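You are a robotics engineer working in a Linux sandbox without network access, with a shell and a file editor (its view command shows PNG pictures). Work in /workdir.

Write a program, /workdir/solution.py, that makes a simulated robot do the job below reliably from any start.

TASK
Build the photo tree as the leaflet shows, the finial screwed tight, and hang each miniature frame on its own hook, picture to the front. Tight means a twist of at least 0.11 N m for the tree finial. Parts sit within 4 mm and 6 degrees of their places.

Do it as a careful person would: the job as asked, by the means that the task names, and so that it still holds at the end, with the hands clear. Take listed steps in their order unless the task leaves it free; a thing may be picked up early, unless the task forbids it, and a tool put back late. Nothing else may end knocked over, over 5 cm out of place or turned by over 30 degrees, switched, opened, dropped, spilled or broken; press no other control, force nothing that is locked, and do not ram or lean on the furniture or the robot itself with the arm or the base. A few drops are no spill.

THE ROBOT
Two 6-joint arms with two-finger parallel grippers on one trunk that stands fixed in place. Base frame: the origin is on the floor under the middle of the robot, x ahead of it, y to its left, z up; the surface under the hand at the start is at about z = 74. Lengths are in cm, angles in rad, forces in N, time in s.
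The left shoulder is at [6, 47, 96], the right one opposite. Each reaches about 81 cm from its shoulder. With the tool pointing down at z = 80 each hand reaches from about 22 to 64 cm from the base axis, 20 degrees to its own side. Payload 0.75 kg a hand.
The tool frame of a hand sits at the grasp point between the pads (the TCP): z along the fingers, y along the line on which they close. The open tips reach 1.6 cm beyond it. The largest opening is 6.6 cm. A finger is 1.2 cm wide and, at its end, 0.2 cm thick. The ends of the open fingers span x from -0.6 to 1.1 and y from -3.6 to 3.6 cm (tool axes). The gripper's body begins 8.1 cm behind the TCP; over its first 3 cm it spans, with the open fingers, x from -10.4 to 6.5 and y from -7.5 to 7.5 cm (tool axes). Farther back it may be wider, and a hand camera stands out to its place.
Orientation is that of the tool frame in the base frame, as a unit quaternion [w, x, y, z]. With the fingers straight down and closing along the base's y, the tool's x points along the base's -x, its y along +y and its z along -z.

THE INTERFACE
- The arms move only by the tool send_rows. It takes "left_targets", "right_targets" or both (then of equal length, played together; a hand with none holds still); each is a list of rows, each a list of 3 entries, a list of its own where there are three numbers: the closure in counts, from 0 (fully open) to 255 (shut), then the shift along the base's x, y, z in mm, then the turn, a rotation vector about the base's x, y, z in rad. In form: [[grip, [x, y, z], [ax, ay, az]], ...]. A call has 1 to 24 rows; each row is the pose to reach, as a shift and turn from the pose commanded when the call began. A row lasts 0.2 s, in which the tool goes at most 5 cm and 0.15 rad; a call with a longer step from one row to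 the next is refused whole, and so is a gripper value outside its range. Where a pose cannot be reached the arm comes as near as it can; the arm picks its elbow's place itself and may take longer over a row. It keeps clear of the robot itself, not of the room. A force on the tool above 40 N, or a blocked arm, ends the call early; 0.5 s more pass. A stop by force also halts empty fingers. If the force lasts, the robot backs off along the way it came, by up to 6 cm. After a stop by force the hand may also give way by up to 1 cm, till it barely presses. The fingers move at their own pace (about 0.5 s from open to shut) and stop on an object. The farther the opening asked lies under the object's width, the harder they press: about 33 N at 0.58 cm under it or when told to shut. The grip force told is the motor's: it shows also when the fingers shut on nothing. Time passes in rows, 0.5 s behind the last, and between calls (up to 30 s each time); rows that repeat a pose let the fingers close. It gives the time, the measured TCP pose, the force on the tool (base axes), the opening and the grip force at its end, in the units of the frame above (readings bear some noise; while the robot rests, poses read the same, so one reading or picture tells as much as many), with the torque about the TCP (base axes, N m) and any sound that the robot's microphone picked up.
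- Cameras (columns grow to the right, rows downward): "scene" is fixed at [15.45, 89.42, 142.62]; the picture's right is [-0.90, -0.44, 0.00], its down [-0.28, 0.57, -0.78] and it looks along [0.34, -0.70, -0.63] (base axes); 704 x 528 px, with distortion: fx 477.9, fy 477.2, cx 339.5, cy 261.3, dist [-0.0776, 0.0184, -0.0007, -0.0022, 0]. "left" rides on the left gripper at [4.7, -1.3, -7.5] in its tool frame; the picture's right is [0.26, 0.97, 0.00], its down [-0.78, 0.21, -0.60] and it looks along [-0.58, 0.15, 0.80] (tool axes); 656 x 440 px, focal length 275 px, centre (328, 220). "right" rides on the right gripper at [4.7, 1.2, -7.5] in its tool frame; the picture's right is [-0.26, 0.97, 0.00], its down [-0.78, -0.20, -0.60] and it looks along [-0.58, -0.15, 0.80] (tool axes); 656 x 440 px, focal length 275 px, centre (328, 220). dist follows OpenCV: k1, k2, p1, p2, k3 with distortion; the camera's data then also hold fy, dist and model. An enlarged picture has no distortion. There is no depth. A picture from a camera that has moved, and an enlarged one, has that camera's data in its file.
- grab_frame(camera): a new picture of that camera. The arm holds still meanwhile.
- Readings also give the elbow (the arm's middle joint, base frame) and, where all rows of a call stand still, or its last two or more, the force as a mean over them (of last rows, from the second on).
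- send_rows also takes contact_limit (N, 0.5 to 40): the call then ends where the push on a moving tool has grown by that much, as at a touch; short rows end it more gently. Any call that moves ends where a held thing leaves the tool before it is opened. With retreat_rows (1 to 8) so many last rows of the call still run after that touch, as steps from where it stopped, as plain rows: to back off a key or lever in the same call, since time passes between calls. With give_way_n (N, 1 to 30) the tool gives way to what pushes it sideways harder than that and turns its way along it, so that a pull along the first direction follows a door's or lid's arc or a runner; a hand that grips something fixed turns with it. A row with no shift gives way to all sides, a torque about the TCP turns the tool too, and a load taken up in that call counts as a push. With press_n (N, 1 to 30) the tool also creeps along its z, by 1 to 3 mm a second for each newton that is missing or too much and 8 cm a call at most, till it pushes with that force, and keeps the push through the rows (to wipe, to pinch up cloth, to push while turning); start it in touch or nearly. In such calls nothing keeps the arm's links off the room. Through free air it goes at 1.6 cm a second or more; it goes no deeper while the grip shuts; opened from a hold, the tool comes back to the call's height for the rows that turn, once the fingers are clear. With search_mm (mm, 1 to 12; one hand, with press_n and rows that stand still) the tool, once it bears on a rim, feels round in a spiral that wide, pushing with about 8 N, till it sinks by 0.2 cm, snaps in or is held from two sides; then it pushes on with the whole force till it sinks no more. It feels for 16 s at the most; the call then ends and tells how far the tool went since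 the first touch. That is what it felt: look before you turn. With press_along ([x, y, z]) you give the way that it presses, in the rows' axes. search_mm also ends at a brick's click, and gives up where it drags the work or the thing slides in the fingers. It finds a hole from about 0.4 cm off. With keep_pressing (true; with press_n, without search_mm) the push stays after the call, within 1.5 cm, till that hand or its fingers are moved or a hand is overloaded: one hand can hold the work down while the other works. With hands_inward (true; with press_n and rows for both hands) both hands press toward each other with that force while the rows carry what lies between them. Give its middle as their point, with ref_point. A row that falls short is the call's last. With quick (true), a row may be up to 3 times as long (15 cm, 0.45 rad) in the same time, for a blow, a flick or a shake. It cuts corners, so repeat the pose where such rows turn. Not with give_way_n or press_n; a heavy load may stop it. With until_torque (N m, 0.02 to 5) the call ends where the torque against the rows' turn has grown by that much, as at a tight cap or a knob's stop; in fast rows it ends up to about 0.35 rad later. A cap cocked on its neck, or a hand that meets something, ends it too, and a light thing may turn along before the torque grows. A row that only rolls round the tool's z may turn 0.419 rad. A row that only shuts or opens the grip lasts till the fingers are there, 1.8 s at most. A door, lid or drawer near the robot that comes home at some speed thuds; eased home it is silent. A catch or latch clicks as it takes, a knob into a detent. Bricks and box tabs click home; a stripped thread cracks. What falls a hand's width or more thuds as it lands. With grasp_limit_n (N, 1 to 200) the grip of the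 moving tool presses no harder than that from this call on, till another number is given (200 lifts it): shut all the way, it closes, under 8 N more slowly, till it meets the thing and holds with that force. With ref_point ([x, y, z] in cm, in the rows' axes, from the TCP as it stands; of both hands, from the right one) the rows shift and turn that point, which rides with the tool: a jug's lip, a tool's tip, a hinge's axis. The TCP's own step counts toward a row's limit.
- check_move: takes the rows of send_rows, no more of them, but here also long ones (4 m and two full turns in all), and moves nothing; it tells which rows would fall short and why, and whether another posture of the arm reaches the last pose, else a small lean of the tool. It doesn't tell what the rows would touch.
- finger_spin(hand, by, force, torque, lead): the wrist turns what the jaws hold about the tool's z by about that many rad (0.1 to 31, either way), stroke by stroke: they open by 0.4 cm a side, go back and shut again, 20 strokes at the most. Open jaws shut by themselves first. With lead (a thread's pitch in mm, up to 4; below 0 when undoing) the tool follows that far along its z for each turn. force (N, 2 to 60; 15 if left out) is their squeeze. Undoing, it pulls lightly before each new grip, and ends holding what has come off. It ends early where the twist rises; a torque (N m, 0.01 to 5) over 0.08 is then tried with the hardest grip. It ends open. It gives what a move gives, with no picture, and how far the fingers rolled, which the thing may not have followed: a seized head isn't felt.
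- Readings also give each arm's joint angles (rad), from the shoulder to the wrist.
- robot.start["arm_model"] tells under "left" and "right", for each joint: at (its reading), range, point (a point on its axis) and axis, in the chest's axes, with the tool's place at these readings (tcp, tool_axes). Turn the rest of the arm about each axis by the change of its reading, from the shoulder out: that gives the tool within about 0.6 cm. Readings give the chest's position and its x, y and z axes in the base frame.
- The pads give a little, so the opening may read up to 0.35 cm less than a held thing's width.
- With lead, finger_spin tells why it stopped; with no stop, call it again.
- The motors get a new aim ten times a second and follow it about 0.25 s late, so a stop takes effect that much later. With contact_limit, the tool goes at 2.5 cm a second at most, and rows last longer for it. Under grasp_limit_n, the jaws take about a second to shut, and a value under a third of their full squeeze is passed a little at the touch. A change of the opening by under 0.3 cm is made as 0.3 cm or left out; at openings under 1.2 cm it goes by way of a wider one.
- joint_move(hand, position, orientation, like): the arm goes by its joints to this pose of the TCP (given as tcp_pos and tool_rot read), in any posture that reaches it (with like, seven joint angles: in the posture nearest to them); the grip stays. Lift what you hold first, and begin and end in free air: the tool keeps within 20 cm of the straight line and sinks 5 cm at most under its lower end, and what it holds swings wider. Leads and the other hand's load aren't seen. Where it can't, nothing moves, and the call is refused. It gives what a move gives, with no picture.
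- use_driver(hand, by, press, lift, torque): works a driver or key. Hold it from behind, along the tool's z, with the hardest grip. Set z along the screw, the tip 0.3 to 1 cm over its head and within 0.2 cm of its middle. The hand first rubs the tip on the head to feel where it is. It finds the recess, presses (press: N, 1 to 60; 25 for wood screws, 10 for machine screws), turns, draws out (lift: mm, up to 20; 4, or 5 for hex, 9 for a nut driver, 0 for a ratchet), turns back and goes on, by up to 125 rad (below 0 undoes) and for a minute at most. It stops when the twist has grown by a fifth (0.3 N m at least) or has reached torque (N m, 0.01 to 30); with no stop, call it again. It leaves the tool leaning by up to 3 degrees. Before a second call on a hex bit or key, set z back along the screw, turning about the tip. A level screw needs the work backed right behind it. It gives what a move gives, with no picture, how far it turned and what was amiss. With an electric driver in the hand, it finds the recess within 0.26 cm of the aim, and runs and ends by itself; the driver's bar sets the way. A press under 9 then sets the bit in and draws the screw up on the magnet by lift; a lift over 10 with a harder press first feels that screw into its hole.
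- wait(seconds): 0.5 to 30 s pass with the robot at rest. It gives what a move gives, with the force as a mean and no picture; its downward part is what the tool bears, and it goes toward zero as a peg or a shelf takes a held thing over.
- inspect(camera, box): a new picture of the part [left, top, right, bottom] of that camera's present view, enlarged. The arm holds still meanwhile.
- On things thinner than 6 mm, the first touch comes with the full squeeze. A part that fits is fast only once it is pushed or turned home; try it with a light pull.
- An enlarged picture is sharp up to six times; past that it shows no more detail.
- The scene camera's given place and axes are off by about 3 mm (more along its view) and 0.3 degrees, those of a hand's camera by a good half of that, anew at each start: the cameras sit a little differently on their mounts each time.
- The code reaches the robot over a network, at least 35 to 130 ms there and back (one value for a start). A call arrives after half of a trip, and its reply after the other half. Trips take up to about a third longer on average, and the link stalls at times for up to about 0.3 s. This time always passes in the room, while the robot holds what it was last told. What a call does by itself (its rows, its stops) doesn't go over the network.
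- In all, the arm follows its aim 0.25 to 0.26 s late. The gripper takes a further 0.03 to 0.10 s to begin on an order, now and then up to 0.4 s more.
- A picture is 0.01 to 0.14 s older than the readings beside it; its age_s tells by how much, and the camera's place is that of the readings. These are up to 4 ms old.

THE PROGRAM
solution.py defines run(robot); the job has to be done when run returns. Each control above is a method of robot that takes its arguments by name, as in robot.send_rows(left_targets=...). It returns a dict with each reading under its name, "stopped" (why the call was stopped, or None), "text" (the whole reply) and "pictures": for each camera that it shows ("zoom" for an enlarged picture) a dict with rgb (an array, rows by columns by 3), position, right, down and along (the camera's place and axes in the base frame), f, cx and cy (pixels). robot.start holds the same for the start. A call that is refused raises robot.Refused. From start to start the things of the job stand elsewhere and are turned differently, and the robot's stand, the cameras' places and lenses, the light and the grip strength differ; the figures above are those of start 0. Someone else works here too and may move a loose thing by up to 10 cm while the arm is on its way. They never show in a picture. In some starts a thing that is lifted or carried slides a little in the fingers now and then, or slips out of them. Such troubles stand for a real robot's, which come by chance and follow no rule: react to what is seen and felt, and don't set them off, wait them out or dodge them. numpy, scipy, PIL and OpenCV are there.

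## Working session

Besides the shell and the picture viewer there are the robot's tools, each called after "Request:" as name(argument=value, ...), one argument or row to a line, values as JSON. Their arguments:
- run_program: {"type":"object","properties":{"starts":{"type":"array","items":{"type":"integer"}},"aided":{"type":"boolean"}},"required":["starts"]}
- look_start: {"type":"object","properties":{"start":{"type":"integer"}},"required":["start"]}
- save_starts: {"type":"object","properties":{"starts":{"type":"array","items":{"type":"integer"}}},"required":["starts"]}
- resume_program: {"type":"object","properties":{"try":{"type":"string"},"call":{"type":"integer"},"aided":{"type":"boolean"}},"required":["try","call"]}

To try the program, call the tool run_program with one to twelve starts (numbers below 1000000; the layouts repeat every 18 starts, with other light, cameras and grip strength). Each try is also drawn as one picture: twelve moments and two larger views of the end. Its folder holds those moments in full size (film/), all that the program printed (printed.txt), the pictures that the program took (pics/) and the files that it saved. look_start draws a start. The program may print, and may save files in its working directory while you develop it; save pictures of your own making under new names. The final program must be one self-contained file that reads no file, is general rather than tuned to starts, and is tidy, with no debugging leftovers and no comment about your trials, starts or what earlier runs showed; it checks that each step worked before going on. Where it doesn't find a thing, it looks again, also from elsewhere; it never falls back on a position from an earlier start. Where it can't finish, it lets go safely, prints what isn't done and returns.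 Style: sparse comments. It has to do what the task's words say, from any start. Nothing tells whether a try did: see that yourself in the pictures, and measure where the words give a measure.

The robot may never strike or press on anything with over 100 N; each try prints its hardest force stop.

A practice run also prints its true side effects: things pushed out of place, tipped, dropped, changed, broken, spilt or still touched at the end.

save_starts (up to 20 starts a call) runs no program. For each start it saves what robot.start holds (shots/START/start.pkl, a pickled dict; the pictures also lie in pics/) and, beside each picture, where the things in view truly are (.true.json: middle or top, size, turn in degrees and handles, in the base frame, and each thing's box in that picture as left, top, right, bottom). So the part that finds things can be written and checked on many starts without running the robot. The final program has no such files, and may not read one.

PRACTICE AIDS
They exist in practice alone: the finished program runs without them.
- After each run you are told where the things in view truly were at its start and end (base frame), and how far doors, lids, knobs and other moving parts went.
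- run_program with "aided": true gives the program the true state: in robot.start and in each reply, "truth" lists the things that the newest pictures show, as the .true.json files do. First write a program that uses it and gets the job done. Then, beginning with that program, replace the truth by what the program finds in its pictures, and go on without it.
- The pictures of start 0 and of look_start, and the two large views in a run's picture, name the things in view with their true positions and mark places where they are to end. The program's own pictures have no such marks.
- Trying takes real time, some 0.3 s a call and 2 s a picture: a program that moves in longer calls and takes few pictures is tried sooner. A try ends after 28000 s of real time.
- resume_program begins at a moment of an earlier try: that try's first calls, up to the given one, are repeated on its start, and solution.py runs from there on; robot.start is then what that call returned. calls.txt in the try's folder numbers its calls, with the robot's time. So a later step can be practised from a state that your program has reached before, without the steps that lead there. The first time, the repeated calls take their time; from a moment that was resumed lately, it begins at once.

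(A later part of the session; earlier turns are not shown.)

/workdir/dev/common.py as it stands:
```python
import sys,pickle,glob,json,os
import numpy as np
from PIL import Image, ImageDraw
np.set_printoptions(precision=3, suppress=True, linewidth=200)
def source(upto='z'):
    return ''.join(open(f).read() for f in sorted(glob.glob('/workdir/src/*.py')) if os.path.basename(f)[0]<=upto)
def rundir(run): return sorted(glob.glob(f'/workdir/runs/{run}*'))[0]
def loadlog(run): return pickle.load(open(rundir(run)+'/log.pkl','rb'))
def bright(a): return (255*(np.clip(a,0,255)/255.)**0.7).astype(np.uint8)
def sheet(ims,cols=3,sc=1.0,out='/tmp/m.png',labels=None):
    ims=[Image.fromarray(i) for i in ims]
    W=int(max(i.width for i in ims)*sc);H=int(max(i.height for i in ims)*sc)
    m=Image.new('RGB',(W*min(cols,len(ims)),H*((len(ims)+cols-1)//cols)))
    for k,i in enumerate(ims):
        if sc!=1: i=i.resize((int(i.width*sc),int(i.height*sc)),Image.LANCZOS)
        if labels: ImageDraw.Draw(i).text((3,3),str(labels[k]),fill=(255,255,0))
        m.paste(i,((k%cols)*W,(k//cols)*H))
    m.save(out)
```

```bash
cd /workdir; tail -60 runs/035_start3/notes.txt | cut -c1-220
```

```text
[188] candidate lower trunk [47.2 -6.6 75.4] 0.41 right
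[188] candidate lower trunk [ 46.5 -12.8  74.4] 0.41 right
[188] candidate lower trunk [46.6 37.5 74.6] 0.30 right
[190] candidate lower trunk [37.2 10.3 75.1] 0.51 right
[191] rests ['0:0.30', '90:0.30', '90:0.30', '90:0.30', '85:0.33', '0:0.34b', '0:0.34b', '0:0.34b', '0:0.34b'] 1
[191] candidate lower trunk [37.8  8.8 76. ] 0.49 right
[191] candidate lower trunk [39.8 39.2 74.6] 0.30 right
[193] candidate lower trunk [ 58.6 -51.9  75. ] 0.35 right
[193] candidate lower trunk [ 60.9 -54.2  75. ] 0.34 right
[193] candidate lower trunk [46.6 37.5 74.6] 0.30 right
[195] candidate lower trunk [ 80.3 -18.5  75.2] 0.47 right
[195] candidate lower trunk [ 78.8 -19.3  76.1] 0.34 right
[195] candidate lower trunk [ 65.8 -10.   77.2] 0.34 right
[197] candidate lower trunk [ 78.2 -31.7  75.1] 0.34 right
[197] candidate lower trunk [46.6 37.5 74.6] 0.30 right
[197] candidate lower trunk [53.4 35.8 74.6] 0.30 right
[199] candidate lower trunk [ 39.2 -65.2  77.2] 0.39 right
[199] candidate lower trunk [ 37.  -60.4  75.2] 0.38 right
[199] candidate lower trunk [ 37.  -61.8  75.6] 0.38 right
[201] candidate lower trunk [ 37.  -19.7  74.3] 0.47 right
[201] candidate lower trunk [46.6 37.5 74.6] 0.30 right
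[201] candidate lower trunk [53.4 35.8 74.6] 0.30 right
[203] candidate lower trunk [38.1 10.4 74.8] 0.54 right
[204] rests ['0:0.30', '90:0.30', '90:0.30', '90:0.30', '100:0.25', '0:0.35b', '0:0.34b', '0:0.34b', '0:0.35b'] 1
[204] candidate lower trunk [37.9  8.  77.1] 0.52 right
[205] rests ['0:0.30', '90:0.30', '90:0.30', '90:0.30', '99:0.26', '0:0.34b', '0:0.34b', '0:0.34b', '0:0.34b', '0:0.34b'] 1
[205] candidate lower trunk [37.9  9.3 75.7] 0.49 right
[207] candidate lower trunk [ 26.5 -54.7  75.3] 0.42 right
[207] candidate lower trunk [ 22.5 -31.3  75.5] 0.38 right
[207] candidate lower trunk [ 24.9 -51.   74.9] 0.35 right
[209] candidate lower trunk [23.6 -2.  75.5] 0.41 right
[209] candidate lower trunk [ 23.8 -10.   75.3] 0.38 right
[209] candidate lower trunk [ 23.6 -19.3  76. ] 0.37 right
[211] candidate lower trunk [40.8 10.5 75.9] 0.57 right
[212] rests ['0:0.30', '90:0.30', '90:0.30', '90:0.30', '94:0.11', '0:0.35b', '0:0.35b', '0:0.34b', '0:0.35b', '0:0.34b'] 1
[212] candidate lower trunk [37.3  8.2 77. ] 0.55 right
[213] rests ['0:0.30', '90:0.30', '90:0.30', '90:0.30', '84:0.24', '0:0.34b', '0:0.34b', '0:0.33b', '0:0.34b', '0:0.34b'] 1
[213] candidate lower trunk [38.3  8.9 75.8] 0.51 right
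[214] rests ['0:0.30', '90:0.30', '90:0.30', '90:0.30', '4:0.32', '0:0.35b', '0:0.34b', '0:0.34b', '0:0.34b', '0:0.34b'] 1
[217] candidate lower trunk [ 23.7 -48.6  75.7] 0.40 right
[217] candidate lower trunk [ 22.9 -48.6  76.9] 0.37 right
[217] candidate lower trunk [46.6 37.5 74.6] 0.30 right
[220] candidate lower trunk [67.2 -9.6 75.2] 0.40 right
[220] candidate lower trunk [46.6 37.5 74.6] 0.30 right
[220] candidate lower trunk [53.4 35.8 74.6] 0.30 right
[222] candidate lower trunk [ 45.7 -21.2  74.6] 0.44 right
[222] candidate lower trunk [46.6 37.5 74.6] 0.30 right
[222] candidate lower trunk [53.4 35.8 74.6] 0.30 right
[224] candidate lower trunk [ 53.9 -14.   76.7] 0.43 right
[224] candidate lower trunk [38.2  7.1 77.6] 0.37 right
[224] candidate lower trunk [66.7 -3.3 75.3] 0.36 right
[226] candidate lower trunk [ 72.9 -51.2  75.4] 0.39 right
[226] candidate lower trunk [ 66.4 -50.7  75.4] 0.33 right
[226] candidate lower trunk [46.6 37.5 74.6] 0.30 right
[228] candidate lower trunk [ 72.9 -22.8  76.1] 0.37 right
[228] candidate lower trunk [ 73.  -22.4  75.6] 0.34 right
[228] candidate lower trunk [46.6 37.5 74.6] 0.30 right
[228] TROUBLE Trouble('the lower trunk is nowhere to be seen') 
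[228] SNAP trouble
[228] CRASH call:2367 < send:948 < drive:987 < go:1244 < park:1279 < recover:2282 SystemError: enough
```

```bash
cd /workdir; grep -n -E '^\[(14[0-9]|15[0-9]|16[0-9]|17[0-9])\]' runs/035_start3/notes.txt | cut -c1-220 | head -70; cat dev/show.py; sed -n 160,172p runs/035_start3/calls.txt | cut -c1-160
```

```text
109:[141] gripped upper trunk 0.8 0.9 [ 0.2 -0.3  0.2  0.   0.1  0.2]
110:[145] in hand upper trunk 0.75 [-0.5 -0.4 -0.5 -0.3 -0.2 -0.8]
111:[145] SNAP upper trunk in hand
112:[145] plan upper trunk left goal [-1.    0.01 -0.    0.01  0.42 -0.91] 0.2
113:[149] WEAK [('lower trunk', array([0.65, 0.08]))]
114:[151] tree [-34.58  10.04] [ 0.55 55.72 49.65] [0.07 0.73 0.82]
115:[153] tree [-34.58  10.04] [ 0.5  55.73 49.65] [0.07 0.73 0.83]
116:[155] tree [-34.58  10.04] [ 0.52 55.73 49.65] [0.05 0.73 0.82]
117:[158] WEAK [('lower trunk', array([0.73, 0.04]))]
118:[160] tree [-34.58  10.04] [ 0.54 55.73 49.65] [0.07 0.71 0.83]
119:[162] tree [-34.58  10.04] [ 0.53 55.73 49.65] [0.05 0.73 0.83]
120:[164] tree [-34.58  10.04] [ 0.53 55.73 49.65] [0.06 0.73 0.84]
121:[167] WEAK [('lower trunk', array([0.73, 0.05]))]
122:[167] TROUBLE Missing(<<run_path>.Thing object at 0x7f05e687bd50>) lower trunk
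123:[167] SNAP trouble
124:[168] review {}
125:[169] review {'long': '0.48'}
126:[169] RELOCATE lower trunk
127:[170] candidate lower trunk [21.9  5.7 76. ] 0.35 scene
128:[170] candidate lower trunk [38.5  8.3 76.7] 0.31 scene
129:[170] candidate lower trunk [39.8 39.1 74.6] 0.30 scene
130:[173] candidate lower trunk [40.5  8.3 75. ] 0.43 right
131:[173] candidate lower trunk [37.1  8.8 77.1] 0.42 right
132:[173] candidate lower trunk [38.   8.8 76.2] 0.39 right
133:[177] candidate lower trunk [37.2 10.  75.1] 0.41 right
134:[177] candidate lower trunk [37.8  8.9 76. ] 0.38 right
135:[177] candidate lower trunk [40.2 37.4 74.2] 0.31 right
# show.py RUN calls... : pictures of these calls with the fitted edges (env C columns, S scale, R=1 raw)
import sys; sys.path.insert(0,'/workdir/dev')
from common import *
import cv2
def numbers(args):
    out=[]
    for a in args: out+=list(range(int(a.split('-')[0]),int(a.split('-')[-1])+1))
    return out
def pictures(run):
    d=rundir(run); base,fits,_=pickle.load(open(d+'/fits.pkl','rb')); _,log=loadlog(run)
    files=sorted(glob.glob(d+'/pics/*.png'),key=lambda f:int(os.path.basename(f).split('_')[0]))
    calls=[base+i+1 for i,e in enumerate(log) if e[2].get('pictures')]
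    return dict(zip(calls,files[len(files)-len(calls):])),fits
if __name__=='__main__':
    files,fits=pictures(sys.argv[1]); ims=[]
    for c in numbers(sys.argv[2:]):
        if c not in files: continue
        rgb=np.array(Image.open(files[c]).convert('RGB'))
        im=np.ascontiguousarray((255*(rgb/max(np.percentile(rgb,99.5),60)).clip(0,1)**0.7).astype(np.uint8)); text=str(c)
        if c in fits and not os.environ.get('R'):
            for name,u,m in fits[c][2]:
                text+=f' {name[:3]}{float(m.mean()):.2f}'
                for v,k in zip(np.round(u).astype(int),m): cv2.circle(im,(int(v[0]),int(v[1])),1,(0,255,0) if k>0.4 else (255,0,255),-1)
        cv2.putText(im,text,(3,14),0,0.45,(255,255,0),1); ims.append(im)
    sheet(ims,cols=int(os.environ.get('C',2)),sc=float(os.environ.get('S',1)))
160 279.4 s grab_frame
161 279.6 s inspect
162 280.0 s grab_frame
163 280.2 s inspect
164 280.6 s grab_frame
165 280.8 s grab_frame
166 281.0 s inspect
167 281.3 s inspect
168 281.5 s inspect
169 281.7 s inspect
170 281.8 s inspect
171 288.3 s send_rows
172 292.3 s send_rows
```

```bash
cd /workdir; cat src/g_site.py
```

```text
# ---------------------------------------------------------------- the workplace

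RESTS = np.array([(heading, -1.3, 2.75, 0, 1.1, 0) for heading in (0.7, 1.4, 0, -0.7)])
WORK_AREA = np.vstack([grid(range(28, 70, 4), range(-50, 56, 4), [77]), grid((36, 40), range(-10, 25, 4), range(76, 104, 3))])


class Room:
    """What one arm has to keep clear of, as things stand now."""

    def __init__(self, site, arm, without=()):
        self.arm, self.table = arm, inv(site.table.T)
        things = [t for t in site.things if t not in without and t is not arm.held]
        self.clouds = [apply(t.T, t.model.cloud) for t in things]
        self.centres = np.array([apply(t.T, t.model.centre) for t in things]).reshape(-1, 3)
        self.radii = np.array([t.model.radius for t in things])
        self.coarse = np.vstack([c[::7] for c in self.clouds] + [np.zeros(3)])
        self.slabs = [(TABLE_TOP, shift(z=-10 * bool(site.lost)) @ self.table), (LEAFLET, self.table), (PLATFORM, np.eye(4))]
        other = site.other(arm)
        self.other = other.balls(other.true_angles(other.q))

    def to_things(self, model, T, limit):
        near = np.flatnonzero(norm(self.centres - apply(T, model.centre)) < self.radii + model.radius + limit)
        return model.clearance(apply(inv(T), np.vstack([self.clouds[i] for i in near])), limit) if len(near) else limit

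    def clearance(self, model, T, limit):
        to_slabs = min(slab.clearance(apply(back @ T, model.cloud), limit) for slab, back in self.slabs)
        return min(self.to_things(model, T, limit), to_slabs)

    def body(self, angles, limit):
        """Clearance of the palm and the links in this posture."""
        centres, radii = self.arm.balls(angles)
        to_other = (cdist(centres, self.other[0]) - radii[:, None] - self.other[1]).min() - 2
        centres, radii = centres[5:-3], radii[5:-3]
        to_things = (cdist(centres, self.coarse).min(1) - radii).min()
        to_slabs = min((slab.depth(apply(back, centres)) - radii).min() for slab, back in self.slabs)
        palm = self.clearance(palm_model(self.arm.side), self.arm.chain(angles)[0], limit)
        return min(palm, to_other, to_things, to_slabs)

    def freedom(self, angles, opening, limit=2.0):
        """Clearance of the whole arm with what it holds."""
        T, held = self.arm.chain(angles)[0], self.arm.held
        least = min(self.body(angles, limit), self.clearance(finger_model(round(opening, 1)), T, limit))
        return min(least, self.clearance(held.model, T @ held.local, limit)) if held else least

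    def inset(self, angles):
        """How far behind the table's edge the held part is: should it slip, it is to land on the table."""
        held = self.arm.held
        return apply(self.table @ self.arm.chain(angles)[0] @ held.local, held.model.centre)[1] if held else np.inf

    def route(self, start, goal, opening):
        """Postures that lead freely from one posture to another, found by growing a tree from each end."""
        ends = np.array([start, goal])
        tight = np.array([self.freedom(q, opening) for q in ends])
        inset = min(4, *map(self.inset, ends)) - 1

        def free(a, b):
            """The share of the straight way from a to b that is free."""
            n = int(norm((b - a) * LEVER) / 1.2) + 1
            for i in range(1, n + 1):
                q = a + (b - a) * i / n
                needed = min(1.5, (tight - 0.2 - 0.15 * abs(tight) + 0.12 * norm((ends - q) * LEVER)).min())
                if self.inset(q) < inset or self.freedom(q, opening) < needed:
                    return (i - 1) / n
            return 1

        def advance(a, b):
            """Postures from a toward b, as far as the way is free. The wrist passes straight with the other joints still."""
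            stops, path = [b], [a]
            if a[4] * b[4] < 0:
                straight = a + (b - a) * a[4] / (a[4] - b[4])
                stops = [straight + np.eye(6)[4] * np.copysign(0.22, q[4]) for q in (a, b)] + stops
            for stop in stops:
                share = free(path[-1], stop)
                if share < 1:
                    return path[1:] + [path[-1] + (stop - path[-1]) * share * (stop[4] * path[-1][4] > 0)]
                path.append(stop)
            return path[1:]

        def grow(tree, target):
            branch = tree[norm((np.array([path[-1] for path in tree]) - target) * LEVER).argmin()]
            tree.append(branch + advance(branch[-1], target))
            return tree[-1]

        trees = [[[start]], [[goal]]]
        for k in range(1500):
            inset -= 0.02
            near = grow(trees[k % 2], self.detour(ends, min(3 + k / 10, 14)) if k else goal)
            far = grow(trees[1 - k % 2], near[-1])
            if far[-1] is near[-1]:
                path, out = (near + far[-2::-1])[::1 - 2 * (k % 2)], [start]
                while len(path) > 1:
                    ways = ((i, advance(path[0], path[i])) for i in range(len(path) - 1, 1, -1))
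                    i, way = next(((i, way) for i, way in ways if way[-1] is path[i]), (1, path[1:2]))
                    out, path = out + way, path[i:]
                return out[1:]
        raise Trouble(f"no free way for the {self.arm.name} arm")

    def detour(self, ends, scatter):
        while True:
            q = ends[0] + (ends[1] - ends[0]) * np.clip(RANDOM.uniform(-0.7, 1.7), 0, 1)
            T = self.arm.chain(q)[0]
            away = Z * RANDOM.uniform(-0.3, 2) - T[:3, 2] * RANDOM.uniform(0, 1)
            T = nudged(T, scatter * (np.r_[away, 0, 0, 0] + RANDOM.normal(size=6) * spread(0.6, 0.3, 1.5, 3)))
            options = self.arm.angles(T)[np.isfinite(self.arm.strain(T))]
            if len(options):
                return options[norm(options - q).argmin()]


class Site:
    """The robot, its cameras and the things whose places are known."""

    def __init__(self, robot):
        self.robot, self.belief, self.things, self.lost = robot, Belief(), [], []
        self.arms = self.left, self.right = [Arm(robot, self.belief, name) for name in ("left", "right")]
        shot = robot.start["pictures"]["scene"]
        self.scene = Thing(self.belief, "scene", None, None, camera_pose(shot), spread(0.35, 0.35, 0.3, 0.3))
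        self.lenses = {name: Lens(robot.start["pictures"][name], eye)
                       for name, eye in (("scene", self.scene), ("left", self.left.camera), ("right", self.right.camera))}
        self.table = Thing(self.belief, "table", None, None, pose((20, 0, TABLE)) @ turn(Z, -90), np.zeros(6))
        self.choose_rests(WORK_AREA)

    def other(self, arm):
        return self.right if arm is self.left else self.left

    def add(self, kind, name, model):
        """A thing whose place is not known yet."""
        thing = Thing(self.belief, name, model, None, np.eye(4), np.zeros(6))
        thing.kind, thing.berth, thing.tumbled = kind, None, False
        self.lost.append(thing)
        return thing

    def lose(self, thing):
        if thing in self.things:
            self.things.remove(thing)
            self.lost.append(thing)

    def place(self, thing, parent, local, sigma, berth=None):
        thing.put(parent, local, sigma, berth and berth.pivot)
        thing.berth = berth
        if thing in self.lost:
            self.lost.remove(thing)
            self.things.append(thing)

    def lens(self, eye):
        """The camera's plain view as it is now, without taking a picture."""
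        lens = self.lenses[eye.name]
        lens.T, lens.blockers = eye.T, [shape for arm in self.arms for shape in arm.outline(eye)]
        return lens

    def shoot(self, eye, points=None, margin=0.6):
        """A picture: the whole view, or one enlarged round these points. None if they are out of view."""
        lens = self.lens(eye)
        middle, size = lens.size / 2, lens.size
        if points is not None:
            u, z = lens.project(points)
            if not ((z > 2) & (u > 0).all(1) & (u < size).all(1)).any():
                return None
            low, high = np.clip(u[z > 2].min(0), 0, size), np.clip(u[z > 2].max(0), 0, size)
            size = size * np.clip(((high - low + 2 * margin * lens.f / z[z > 2].mean()) / size).max(), 1 / 6, 1)
            middle = np.clip((low + high) / 2, size / 2, lens.size - size / 2)
        if points is None and eye is not self.scene:
            shot = self.robot.grab_frame(camera=eye.name)["pictures"][eye.name]
        else:
            corners = np.r_[middle - size / 2, middle + size / 2].round().astype(int).tolist()
            shot = self.robot.inspect(camera=eye.name, box=corners)["pictures"]["zoom"]
        if eye.parent:
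            eye.parent.refine(camera_pose(shot) @ inv(eye.parent.mount), 4)
        return Picture(shot, eye, lens.blockers)

    def look(self, eye, points=None, margin=0.6, without=()):
        """Take a picture and fit all known things to it. Returns the sights of those in view."""
        picture = self.shoot(eye, points, margin)
        things = [t for t in self.things if t not in without]
        return fit(self.belief, picture, things, things) if picture else {}

    def go(self, arm, goal, opening=None):
        """Move the arm by a free way to these joint readings."""
        if arm.astray:
            arm.swing(arm.q)
        path = Room(self, arm).route(arm.true_angles(arm.q), arm.true_angles(goal), max(opening or 0, arm.opening))
        path = [q - (arm.true_angles(q) - q) for q in path[:-1]] + [goal]
        if opening:
            arm.count = round(np.interp(opening, *COUNTS))
        last = ([arm.q] + path)[-2]
        slow = min(2.0 / (norm((goal - last) * LEVER) + 1e-6), 0.5)
        arm.drive([q for q in path[:-1] for _ in range(2)] + [goal + (last - goal) * slow * k for k in (1, 0.3, 0)])

    def travel(self, arm, T, later=(), opening=None):
        """Move the tool to this pose, in a posture that suits the later poses too."""
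        cost = np.minimum(arm.strain(np.array([T, *later])), 20).max(0) + 0.15 * norm(arm.angles(T) - arm.q)
        self.go(arm, arm.posture(T, cost.argmin()), opening)

    def gaze(self, target, distance, arms=None, heading=None):
        """Bring a hand's camera to look down at the target between its fingers. Returns that camera, if any can."""
        options, arms = [], [arm for arm in arms or self.arms if not arm.held]
        for arm, (yaw, pitch) in itertools.product(arms, grid(range(-180, 180, 20), range(-25, 36, 10))):
            R, ray = facing(yaw, pitch), apply(arm.camera.local, distance * unit(np.array([0, -0.3, 1])))
            T = pose(target - R[:3, :3] @ ray, R)
            aside = 0 if heading is None else abs(wrap(yaw - heading)) / 30
            options.append((arm.strain(T)[0] + abs(pitch + 5) / 20 + aside, arm, T))
        for cost, arm, T in sorted(options, key=lambda option: option[0])[:40]:
            room = Room(self, arm)
            room.other = self.other(arm).balls(self.other(arm).parked())
            if cost < 20 and room.freedom(arm.angles(T)[0], OPEN) > 1.9:
                self.park(self.other(arm))
                self.go(arm, arm.posture(T, 0), OPEN)
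                return arm.camera

    def choose_rests(self, points):
        """Let each arm rest, folded, where it hides the fewest of these points from the scene camera."""
        lens = self.lens(self.scene)
        for arm in self.arms:
            scores = []
            for q in RESTS:
                lens.blockers = arm.outline(self.scene, q)
                scores.append(lens.shows(points).mean() - 0.01 * abs(q[0] - 0.7))
            arm.rest = RESTS[np.argmax(scores)]

    def park(self, arm):
        if abs(arm.q - arm.parked()).max() > 0.15:
            self.go(arm, arm.rest)
```

```bash
cd /workdir; C=3 S=0.7 python3 dev/show.py 035_start3 147-149 157 158 167
```

```text
(no output)
```

View /tmp/m.png

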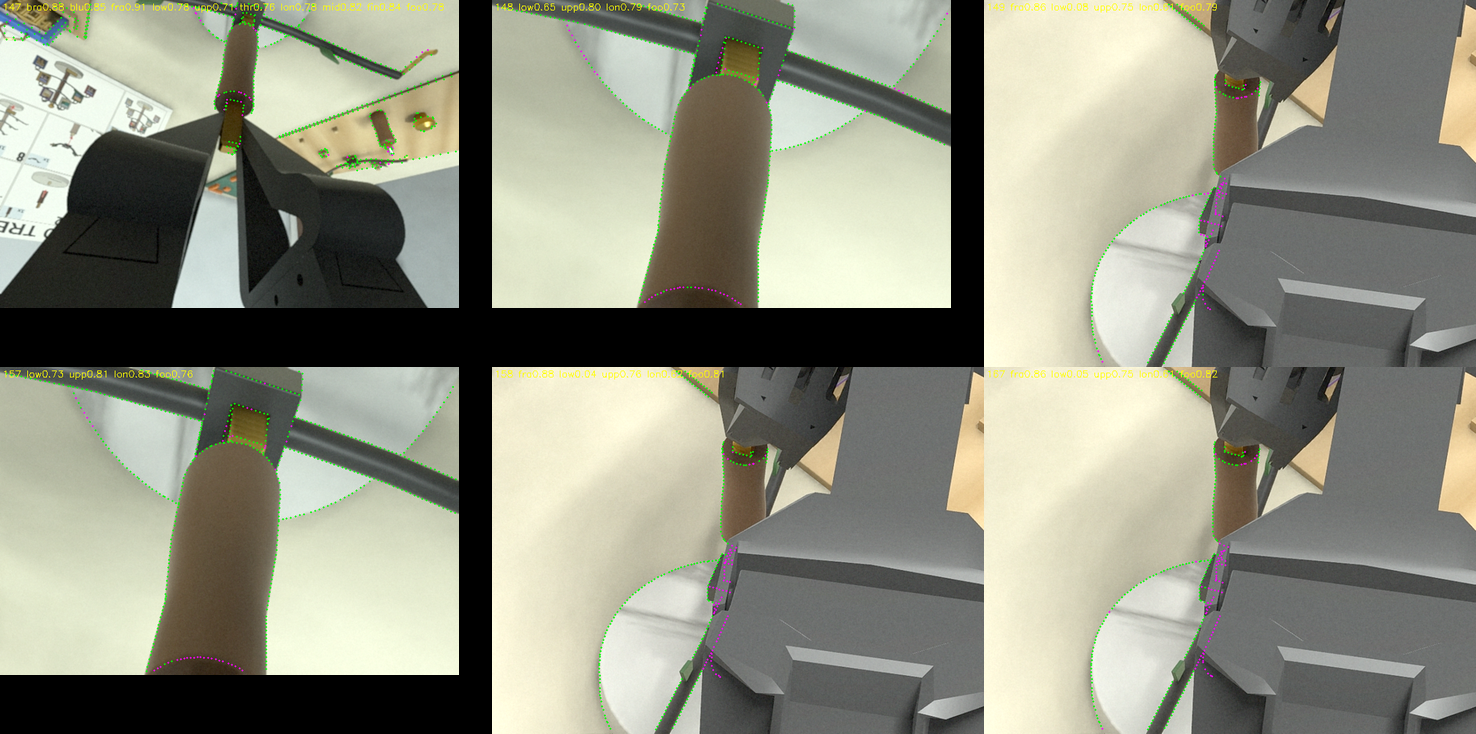

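```bash
cd /workdir; cat src/e_wide.py; cat src/f_arm.py
```

```text
# ---------------------------------------------------------------- searching a picture for a part

class Search:
    """Scores poses of a model by the edges and colours of one picture, leaving out what known things cover."""

    def __init__(self, picture, things, area):
        self.picture, self.area = picture, area
        self.eye = picture.T[:3, 3]
        self.scale = picture.f / np.median(norm(area[picture.shows(area)] - self.eye))
        tall = [(t.model, t.T, 0) for t in things if t.kind not in ("board", "foot")]
        self.free = self.uncovered(picture.blockers + tall + [(PLATFORM, np.eye(4), 0)])
        rgb = cv2.GaussianBlur(picture.rgb.astype(np.float32), (0, 0), 0.8)
        r, g, b = np.moveaxis(rgb / self.table_colour(rgb, things), -1, 0)
        bright = (r + g + b) / 3 + 0.1
        self.tint = np.stack([np.log(bright), (r - g) / bright, ((r + g) / 2 - b) / bright], -1)

    def table_colour(self, rgb, things):
        """Exposure differs from picture to picture, but the hue of the table stays, once a wide view has shown it."""
        picture, eye = self.picture, self.picture.eye
        rays = picture.rays(RANDOM.uniform(0, picture.size, (4000, 2)))
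        floor = self.eye + rays * ((TABLE - self.eye[2]) / np.minimum(rays[:, 2:], -1e-3))
        floor = floor[(abs(floor[:, :2] - (55, 3)) < (25, 55)).all(1)]
        floor = floor[picture.shows(floor, things)]
        if len(floor) < 40:
            return rgb.mean((0, 1))
        bare = pick(rgb.transpose(2, 0, 1), picture.project(floor)[0]).T + 1
        if eye.white is None:
            eye.white = unit(np.median(bare[bare.sum(1) >= np.median(bare.sum(1))], 0))
        alike = bare[norm(unit(bare) - eye.white) < 0.03]
        return eye.white * (np.percentile(norm(alike), 75) if len(alike) > 40 else 1.4 * np.percentile(norm(bare), 75))

    def uncovered(self, shapes):
        free = np.ones(self.picture.size[::-1], np.uint8)
        for model, T, _ in shapes:
            for solid in model.solids:
                u, z = self.picture.project(apply(T, solid.points if len(solid.points) > 8 else solid.surface(5)))
                if (z > 0.5).sum() > 2:
                    cv2.fillConvexPoly(free, cv2.convexHull(np.clip(u[z > 0.5], -9999, 9999).astype(np.int32)), 0)
        free[[0, -1]] = free[:, [0, -1]] = 0
        return cv2.erode(free, np.ones((3, 3)), iterations=int(0.15 * self.scale) + 1)

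    @remembered
    def chance(self, stuff):
        """Per pixel, the chance that it shows this stuff rather than table, board or anything else."""
        odds = {name: np.exp(-0.5 * (((self.tint - STUFFS[name][:3]) / STUFFS[name][3:]) ** 2).sum(-1)) / np.prod(STUFFS[name][3:])
                for name in {stuff, "table", "wood"}}
        return (odds[stuff] / (sum(odds.values()) + 8)).astype(np.float32)

    @remembered
    def layers(self, model, grow):
        plain = np.array([self.chance(list(STUFFS)[k]) for k in np.unique(model.stuff)])
        return plain, np.array([cv2.GaussianBlur(cv2.dilate(layer, np.ones((2 * grow + 1,) * 2)), (0, 0), 0.5 + grow / 2) for layer in plain])

    def score(self, model, T, slop, every=1):
        """From 0 to 1 for each pose; `slop` is how far off, in cm, an edge may be."""
        R, p = T[:, :3, :3].astype(np.float32), T[:, None, :3, 3].astype(np.float32)
        view = ((self.eye - p - (R @ model.centre)[:, None]) @ R)[:, 0] @ VIEWS.T
        P, along, out, stuff = (column[:, ::every][view.argmax(1)] for column in model.contours)
        u, ahead, beside = (self.picture.project(Q @ R.transpose(0, 2, 1) + p)[0] for Q in (P, P + along, P + out))
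        edge = self.picture.edge_score(u, (ahead - u)[..., ::-1] * (1, -1), max(round(slop * self.scale / 2.5), 1))
        plain, grown = self.layers(model, int(slop * self.scale * 0.6 + 0.5))
        layer = np.searchsorted(np.unique(model.stuff), stuff)
        inside = pick(grown, u - 0.15 * (beside - u), layer)
        outside = pick(plain, u + (0.2 + 1.2 * slop) * (beside - u), layer) * out.any(-1)
        seen = pick(self.free, u)
        unseen = np.maximum(0.8 - seen.mean(1), 0)
        return ((seen * (edge + inside * (1 - outside)) / 2).mean(1) + 0.3 * unseen) / (seen.mean(1) + unseen)

    def guesses(self, model, rests, yaws, count):
        """These resting poses, turned and moved so that a point of the outline meets the border of a patch of its stuff."""
        main = np.bincount(model.contours[3].ravel()).argmax()
        blob = (self.chance(list(STUFFS)[main]) > 0.5).astype(np.uint8)
        rays = self.picture.rays(np.argwhere((blob > cv2.erode(blob, None)) & (self.free > 0))[:, ::-1])
        spots = self.eye + rays * ((TABLE + 1.5 - self.eye[2]) / np.minimum(rays[:, 2:], -1e-3))
        rays = rays[cKDTree(self.area[:, :2]).query(spots[:, :2])[0] < 4]
        if not len(rays):
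            return np.array(rests)
        rays, T = RANDOM.choice(rays, count), RANDOM.choice(rests, count)
        R = Rotation.from_rotvec(np.outer(RANDOM.uniform(*yaws, count) * DEG, Z)).as_matrix() @ T[:, :3, :3]
        view, k = cKDTree(VIEWS).query(-unit((rays[:, None] @ R)[:, 0]))[1], RANDOM.integers(64, size=count)
        point = (R @ model.contours[0][view, k, :, None])[..., 0]
        T[:, :3, :3], T[:, :3, 3] = R, self.eye - point + rays * ((TABLE + T[:, 2, 3] + point[:, 2] - self.eye[2]) / rays[:, 2])[:, None]
        return T[model.contours[3][view, k] == main]


def climb(searches, model, T, slop, loose):
    """Improve the most promising of these poses. Returns those at distinct places with their scores, best first."""
    def rate(poses, slop, every=1):
        return np.concatenate([np.mean([search.score(model, some, slop, every) for search in searches], 0)
                               for some in np.array_split(poses, len(poses) // 2000 + 1)])

    T = T[np.argsort(-rate(T, slop, 4))[:1200]]
    T = T[np.argsort(-rate(T, slop))[:100]]
    lever = np.array([norm(cross(model.points - model.centre, axis)).max() for axis in np.eye(3)])
    up, lowest = T[:, 2, :3], T[:, 2, 3] + (T[:, 2, :3] @ model.points[::5].T).min(1)
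    for slop, keep in ((slop, 50), (slop * 0.6, 25), (slop * 0.35, 20), (slop * 0.2, 20)):
        for _ in range(7):
            d = RANDOM.normal(size=(len(T), 12, 6)) * np.linspace(0, slop, 12)[:, None] / np.r_[1, 1, 1, lever]
            d *= 1 if loose else np.array([1, 1, 0, 0, 0, 1])
            step = np.tile(np.eye(4), (len(T), 12, 1, 1))
            step[..., :3, :3] = Rotation.from_rotvec(d[..., 3:].reshape(-1, 3)).as_matrix().reshape(len(T), 12, 3, 3)
            step[..., :3, 3] = d[..., :3] + model.centre - step[..., :3, :3] @ model.centre
            tries = T[:, None] @ step
            floats = tries[..., 2, 3] + (tries[..., 2, :3] @ model.points[::5].T).min(-1) - lowest[:, None]
            score = rate(tries.reshape(-1, 4, 4), slop).reshape(len(T), 12)
            score -= 0.01 * floats ** 2 + 0.15 * norm(tries[..., 2, :3] - up[:, None]) ** 2
            T, score = tries[np.arange(len(T)), score.argmax(1)], score.max(1)
        T, score, up, lowest = (column[np.argsort(-score)[:keep]] for column in (T, score, up, lowest))
    centres = T[:, :3] @ np.r_[model.centre, 1]
    return [(T[i], score[i]) for i in range(len(T)) if (norm(centres[:i] - centres[i]) > 2).all()]


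# ---------------------------------------------------------------- the arms

UPPER, ELBOW_OFFSET, FORE, WRIST = 30.0, 5.955, 30.0, 19.97
LOW = np.array([-1.6, -1.7, 0.36, -2.95, -1.72, -2.95])
HIGH = np.array([2.2, 1.15, 2.95, 2.95, 2.12, 2.95])
LEVER = np.array([45.0, 50.0, 35.0, 12.0, 20.0, 8.0])
DOWN = np.diag([-1.0, 1, -1, 1])
COUNTS = ((0, 0.99, 1.9, 3.51, 4.99, OPEN), (255, 215, 180, 120, 60, 0))


def about_y(a):
    c, s = np.cos(a), np.sin(a)
    return np.array([[c, 0, s], [0, 1, 0], [-s, 0, c]])


def about_z(a):
    c, s = np.cos(a), np.sin(a)
    return np.array([[c, -s, 0], [s, c, 0], [0, 0, 1]])


def facing(yaw, pitch):
    """Fingers down, then leaned by `pitch` degrees toward the heading `yaw`."""
    return turn(Z, yaw) @ turn(Y, -pitch) @ DOWN


class Linkage:
    """The nominal kinematics of one arm."""

    def __init__(self, side):
        self.side, self.shoulder = side, np.array([6.0, 47.0 * side, 96.0])

    def chain(self, q):
        """The tool's pose, and a point and the direction of each joint's axis."""
        R1 = about_z(-self.side * q[0])
        R3 = R1 @ about_y(q[1] + q[2])
        R4 = R3 @ about_z(-self.side * q[3])
        R6 = R4 @ about_y(q[4]) @ about_z(-self.side * q[5])
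        elbow = self.shoulder + R1 @ about_y(q[1]) @ (ELBOW_OFFSET, 0, UPPER)
        wrist = elbow + FORE * R3[:, 2]
        points = np.array([self.shoulder, self.shoulder, elbow, wrist, wrist, wrist])
        axes = np.array([-self.side * Z, R1[:, 1], R1[:, 1], -self.side * R3[:, 2], R4[:, 1], -self.side * R6[:, 2]])
        return pose(wrist + WRIST * R6[:, 2], R6), points, axes

    def angles(self, T):
        """For each tool pose the two postures with the elbow up, the wrist bent either way; NaN out of reach."""
        x, y, h = np.moveaxis(T[..., :3, 3] - WRIST * T[..., :3, 2] - self.shoulder, -1, 0)
        r, upper = np.hypot(x, y), np.hypot(UPPER, ELBOW_OFFSET)
        cos = (r * r + h * h - upper ** 2 - FORE ** 2) / (2 * upper * FORE)
        bend = np.arccos(np.where(abs(cos) < 1, cos, np.nan))
        heading, lead = np.arctan2(y, x), np.arctan2(ELBOW_OFFSET, UPPER)
        lift = np.arctan2(r, h) - np.arctan2(FORE * np.sin(bend), upper + FORE * cos)
        c, s, cp, sp = np.cos(heading), np.sin(heading), np.cos(lift + bend), np.sin(lift + bend)
        forearm = np.stack([np.stack(v, -1) for v in ((c * cp, s * cp, -sp), (-s, c, 0 * c), (c * sp, s * sp, cp))], -2)
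        M = forearm @ T[..., :3, :3]
        roll, spin = np.arctan2(M[..., 1, 2], M[..., 0, 2]), np.arctan2(M[..., 2, 1], -M[..., 2, 0])
        q = np.stack([-self.side * heading, lift - lead, bend + lead, -self.side * roll,
                      np.arccos(np.clip(M[..., 2, 2], -1, 1)), -self.side * spin], -1)
        return np.stack([q, q * (1, 1, 1, 1, -1, 1) - np.copysign((0, 0, 0, np.pi, 0, np.pi), q)], -2)

    def strain(self, T):
        """A cost for working in these postures. It grows toward the joints' limits and toward a straight wrist."""
        q = self.angles(T)
        room = np.minimum(q - LOW, HIGH - q)
        room[..., 4] = np.minimum(room[..., 4], abs(q[..., 4]) - 0.14)
        cost = (np.maximum(1 - room / (0.3, 0.3, 0.5, 0.3, 0.3, 0.3), 0) ** 2).sum(-1) * 2
        return np.where((room > 0).all(-1), cost + 0.1 * abs(q[..., 3]) + 0.1 * abs(q[..., 5]), np.inf)

    def load(self, q):
        """Gravity's torque on each joint, in N m."""
        T, points, axes = self.chain(q)
        centres = np.array([(points[1] + points[2]) / 2, (points[2] + points[3]) / 2, points[3] + 8 * T[:3, 2]])
        weights = np.array([[8, 8, 9], [8, 8, 9], [0, 8, 9], [0, 0, 9], [0, 0, 9], [0, 0, 0]]) / 100
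        arm = weights @ centres - weights.sum(1)[:, None] * points
        return arm[:, 0] * axes[:, 1] - arm[:, 1] * axes[:, 0]

    def balls(self, q):
        """Centres and radii of spheres round the links, the last three round the hand."""
        T, points, _ = self.chain(q)
        t = np.linspace(0, 1, 7)[:, None]
        centres = np.vstack([points[1] + t * (points[2] - points[1]), points[2] + t[1:] * (points[3] - points[2]),
                             apply(T, [(0, 0, -16), (-1.5, 0, -10), (0, 0, -3)])])
        return centres, np.array([7, 5, 4, 4, 4, 5, 6, 6, 5, 4.5, 4.5, 5, 4.5, 5.5, 9.5, 6])


class Arm(Linkage):
    """An arm whose joints stick, sag and read a little wrong. `T` is where its tool truly is."""

    WOBBLE = np.array([2.0, 2.5, 2.5, 4.0, 4.0, 4.0]) / 1000
    NOISE = np.array([0.5, 0.5, 0.6, 0.8, 0.8, 0.8]) / 1000

    def __init__(self, robot, belief, name):
        super().__init__(1 if name == "left" else -1)
        self.robot, self.belief, self.name = robot, belief, name
        # Joint offsets, joint flex under gravity, the shoulder's place, and what changes from move to move.
        sigma = np.r_[np.full(6, 0.03), 0, 0.002, 0.004, 0.01, 0.01, 0, np.full(3, 0.25), self.WOBBLE]
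        self.error, self.at = np.zeros(len(sigma)), belief.add(self, sigma)
        self.slack, self.count, self.held, self.dropped = np.zeros(6), 0, None, False
        self.read(robot.start)
        self.command, self.astray = self.aim(), True
        self.mount = inv(self.T) @ camera_pose(robot.start["pictures"][name])
        self.camera = Thing(belief, name, None, self, self.mount, spread(0.15, 0.15, 0.25, 0.25))
        self.fingers = Thing(belief, "fingers", None, self, np.eye(4), spread(0.02, 0.02, 0.1, 0.1))

    def read(self, reply):
        self.q = np.delete(reply[self.name + "_joint angles"], 2)
        self.opening, self.reply = reply[self.name + "_grip_width"], reply
        turned = Rotation.from_quat(np.roll(reply[self.name + "_tool_rot"], -1)).as_matrix()
        self.refine(pose(reply[self.name + "_tcp_pos"], turned), 0.5)

    def refine(self, tool, turn_weight):
        """Joint angles are rounded; the tool's pose tells them more finely."""
        T, points, axes = self.chain(self.q)
        weight = np.r_[np.full(3, 0.1), np.full(3, turn_weight)]
        J = np.vstack([cross(axes, T[:3, 3] - points).T, axes.T]) * weight[:, None]
        self.q = self.q + np.linalg.solve(J.T @ J + np.eye(6), J.T @ (gap(tool, T) * weight))
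        self.frames = None

    def true_angles(self, q):
        return q + self.error[:6] + self.error[6:12] * self.load(q) + self.error[15:]

    def true_chain(self, q):
        T, points, axes = self.chain(self.true_angles(q))
        return pose(self.error[12:15]) @ T, points + self.error[12:15], axes

    @property
    def T(self):
        self.frames = self.frames or self.true_chain(self.q)
        return self.frames[0]

    @property
    def bend(self):
        return int(self.true_angles(self.q)[4] < 0)

    def outline(self, eye, q=None):
        """The models that may hide things from this camera, each with its pose and a margin."""
        T, points, _ = self.true_chain(self.q if q is None else q)
        shapes = [(finger_model(round(self.opening, 1)), T, 0.15)]
        if eye is not self.camera:
            shapes.append((palm_model(self.side), T, 0.0))
            shapes += [(LINK, pointing(a, b - a), 0.0) for a, b in ((points[1], points[2]), (points[2], points[3]))]
        return shapes

    def jacobian(self):
        _, points, axes = self.frames or self.true_chain(self.q)
        screws = np.vstack([cross(points, axes).T, axes.T])
        J = np.zeros((6, len(self.belief.cov)))
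        J[:, self.at] = np.hstack([screws, screws * self.load(self.q), np.eye(6, 3), screws])
        return J

    def nudge(self, d):
        self.error, self.frames = self.error + d, None

    def posture(self, T, bend=None):
        """The joint readings at which the tool truly has this pose, the wrist bent as now unless told."""
        angles = self.angles(pose(-self.error[12:15]) @ T)[self.bend if bend is None else bend]
        if not ((angles > LOW - 0.1) & (angles < HIGH + 0.1)).all():
            raise Trouble(f"the {self.name} arm cannot reach there")
        q = angles
        for _ in range(2):
            q = q + angles - self.true_angles(q)
        return q

    def play(self, q):
        """Per joint: how far it hangs below its aim, and half the width of the band in which it sticks."""
        load = self.load(q)
        return (np.array([0, 2.9, 0, 0, 0, 0]) * load / 1000,
                (np.array([2.2, 8, 5.5, 1.7, 2.2, 2]) + np.array([0, 1.45, 0, 0, 0, 0]) * abs(load)) / 1000)

    def aim(self):
        return self.q - self.play(self.q)[0] + self.slack

    def moved(self, reply, aim, command):
        before = self.q
        self.read(reply)
        self.shaken(norm((self.q - before) * LEVER))
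        sag = self.play(self.q)[0]
        self.command, self.slack = command, aim + sag - self.q
        self.dropped |= "left the tool" in (reply["stopped"] or "")
        if reply["stopped"] or "out of reach" in reply["text"] or abs(self.slack).max() > 0.4:
            note("ASTRAY", self.slack, self.q, reply["stopped"] or reply["text"][-300:])  #D
            self.command, self.slack, self.astray = self.q, sag, True
            raise Stopped(reply["stopped"] or f"the {self.name} arm fell short")

    def send(self, aims, **how):
        """One call through these joint aims."""
        bias, origin = self.command - self.aim(), self.chain(self.command)[0]
        steps = [gap(self.chain(a + bias)[0], origin) for a in aims]
        rows = [[int(self.count), (10 * d[:3]).tolist(), d[3:].tolist()] for d in steps]
        self.moved(self.robot.send_rows(**{self.name + "_targets": rows}, **how), aims[-1], aims[-1] + bias)

    def swing(self, q):
        """A move by the joints. It leaves the commanded pose known."""
        aim = q - self.play(q)[0]
        T = self.chain(aim)[0]
        turned = np.roll(Rotation.from_matrix(T[:3, :3]).as_quat(), 1)
        reply = self.robot.joint_move(hand=self.name, position=T[:3, 3].tolist(), orientation=turned.tolist(),
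                                      like=np.insert(aim, 2, 0).tolist())
        self.astray = False
        self.moved(reply, aim, aim)

    def drive(self, path, pace=3.0, touching=False, **how):
        """Follow these postures, leading each joint by its play."""
        aims, q, slack, way, leg = [], self.q, self.slack, np.zeros(6), np.zeros(6)
        for goal in path:
            sag, band = self.play(goal)
            step = np.where(abs(goal - q) * LEVER > 0.012, goal - q, 0)
            now = np.sign(step)
            leg = np.where(now * way < 0, 0, leg) + abs(step)
            way = np.where(now != 0, now, way)
            slack = np.where(now != 0, now * np.maximum(0.85 * band, now * slack), slack)
            if not aims:
                aims.append(q - self.play(q)[0] + slack)
            q = q + step
            aims.append(q - sag + slack)
        aims += [aims[-1]] * 3
        while aims:
            rows, last = [], self.aim()
            while aims and len(rows) < 24:
                n, over = 1, np.inf
                while over > 1:
                    step = (aims[0] - last) / n
                    d = gap(self.chain(last + step)[0], self.chain(last)[0])
                    over = max(norm(d[:3]) / pace, norm(d[3:]) / min(0.05 * pace, 0.12), abs(step).max() / 0.15)
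                    n = int(n * over) + 1 if over > 1 else n
                last = last + step
                rows.append(last)
                aims = aims[n == 1:]
            self.send(rows, **how)
        if not touching:
            pulled = (way != 0) & (way * (q - self.q) < leg - 0.0007)
            self.slack = np.where(pulled, way * self.play(self.q)[1], self.slack)

    def line(self, T, pace=1.5, **how):
        """Move the tool straight to this pose."""
        start, d = self.T, gap(T, self.T)
        n = int(max(norm(d[:3]) / pace, norm(d[3:]) / 0.1)) + 1
        path = np.array([self.posture(nudged(start, d * i / n)) for i in range(1, n + 1)])
        if abs(np.diff(np.vstack([self.q, path]), axis=0)).max() > 0.7:
            raise Trouble(f"the {self.name} wrist would have to flip")
        self.drive(path, max(pace, 1.0) * 1.3, **how)

    def settle(self, T, within=0.1, point=PINCH, tries=6, give=(1, 1, 1), **how):
        """Bring the tool to this pose. `point` is the place on it that matters; `give` widens `within` per axis."""
        weight = 1 / np.r_[within * np.array(give), np.full(3, 0.008 + 0.05 * within)]
        for k in range(tries):
            miss = gap(T @ pose(point), self.T @ pose(point)) * weight
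            if norm(miss) < 1 + 0.12 * k:
                return True
            # Turning the shoulder or the elbow back is coarse, so the other joints make up small errors.
            _, points, axes = self.frames
            J = np.vstack([cross(axes, apply(self.T, point) - points).T, axes.T]) * weight[:, None]
            way = np.sign(self.slack) * (0, 1, 1, 0, 0, 0)
            fine = lsq_linear(J, miss, (np.where(way > 0, 0, -1), np.where(way < 0, 0, 1)), "bvls")
            if norm(fine.fun) < 0.7 and norm(fine.x * LEVER) < 0.8:
                self.drive([self.q + fine.x], **how)
            else:
                self.line(T, **how)
        return False

    def roll(self, angle, advance=0.0):
        """Turn the last joint, a positive angle screwing in, while the tool advances along its axis."""
        n = int(abs(angle) / 0.14) + 1
        d = self.posture(self.T @ shift(z=advance)) - self.q - self.side * angle * np.eye(6)[5]
        aims = [self.aim() + d * min(i / n, 1) for i in range(1, n + 2)]
        for i in range(0, len(aims), 24):
            self.send(aims[i:i + 24])

    def twist(self):
        """The torque, in N m, with which the hand screws in."""
        return -self.T[:3, 2] @ self.reply[self.name + "_ft_torque"]

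    def slack_off(self):
        """Stop pushing: no joint is left aiming beyond its play."""
        band = self.play(self.q)[1]
        self.send([self.aim() - self.slack + np.clip(self.slack, -0.5 * band, 0.5 * band)])

    def jaws(self, opening, **how):
        self.count, self.dropped = round(np.interp(opening, *COUNTS)), False
        self.send([self.aim()] * 2, **how)

    def parked(self):
        """The posture in which the arm waits. With a part in hand it stays where it is."""
        return self.q if self.held else self.rest

    def holds(self):
        return bool(self.held) and self.opening > max(0.8 * self.grasp.width - 0.45, 0.1) and not self.dropped

    def shaken(self, travel):
        keep = np.exp(-travel / 15)
        wobble = slice(self.at.stop - 6, self.at.stop)
        self.error[15:] *= keep
        self.belief.fade(wobble, keep, np.hypot(self.WOBBLE * np.sqrt(1 - keep ** 2), self.NOISE * min(travel * 5, 1)))
        self.frames = None


def camera_pose(shot):
    return pose(shot["position"], Rotation.from_matrix(np.array([shot["right"], shot["down"], shot["along"]]).T).as_matrix())
```

```bash
cd /workdir; C=3 S=0.7 python3 dev/show.py 035_start3 168 169 170 173 177 191
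```

```text
(no output)
```

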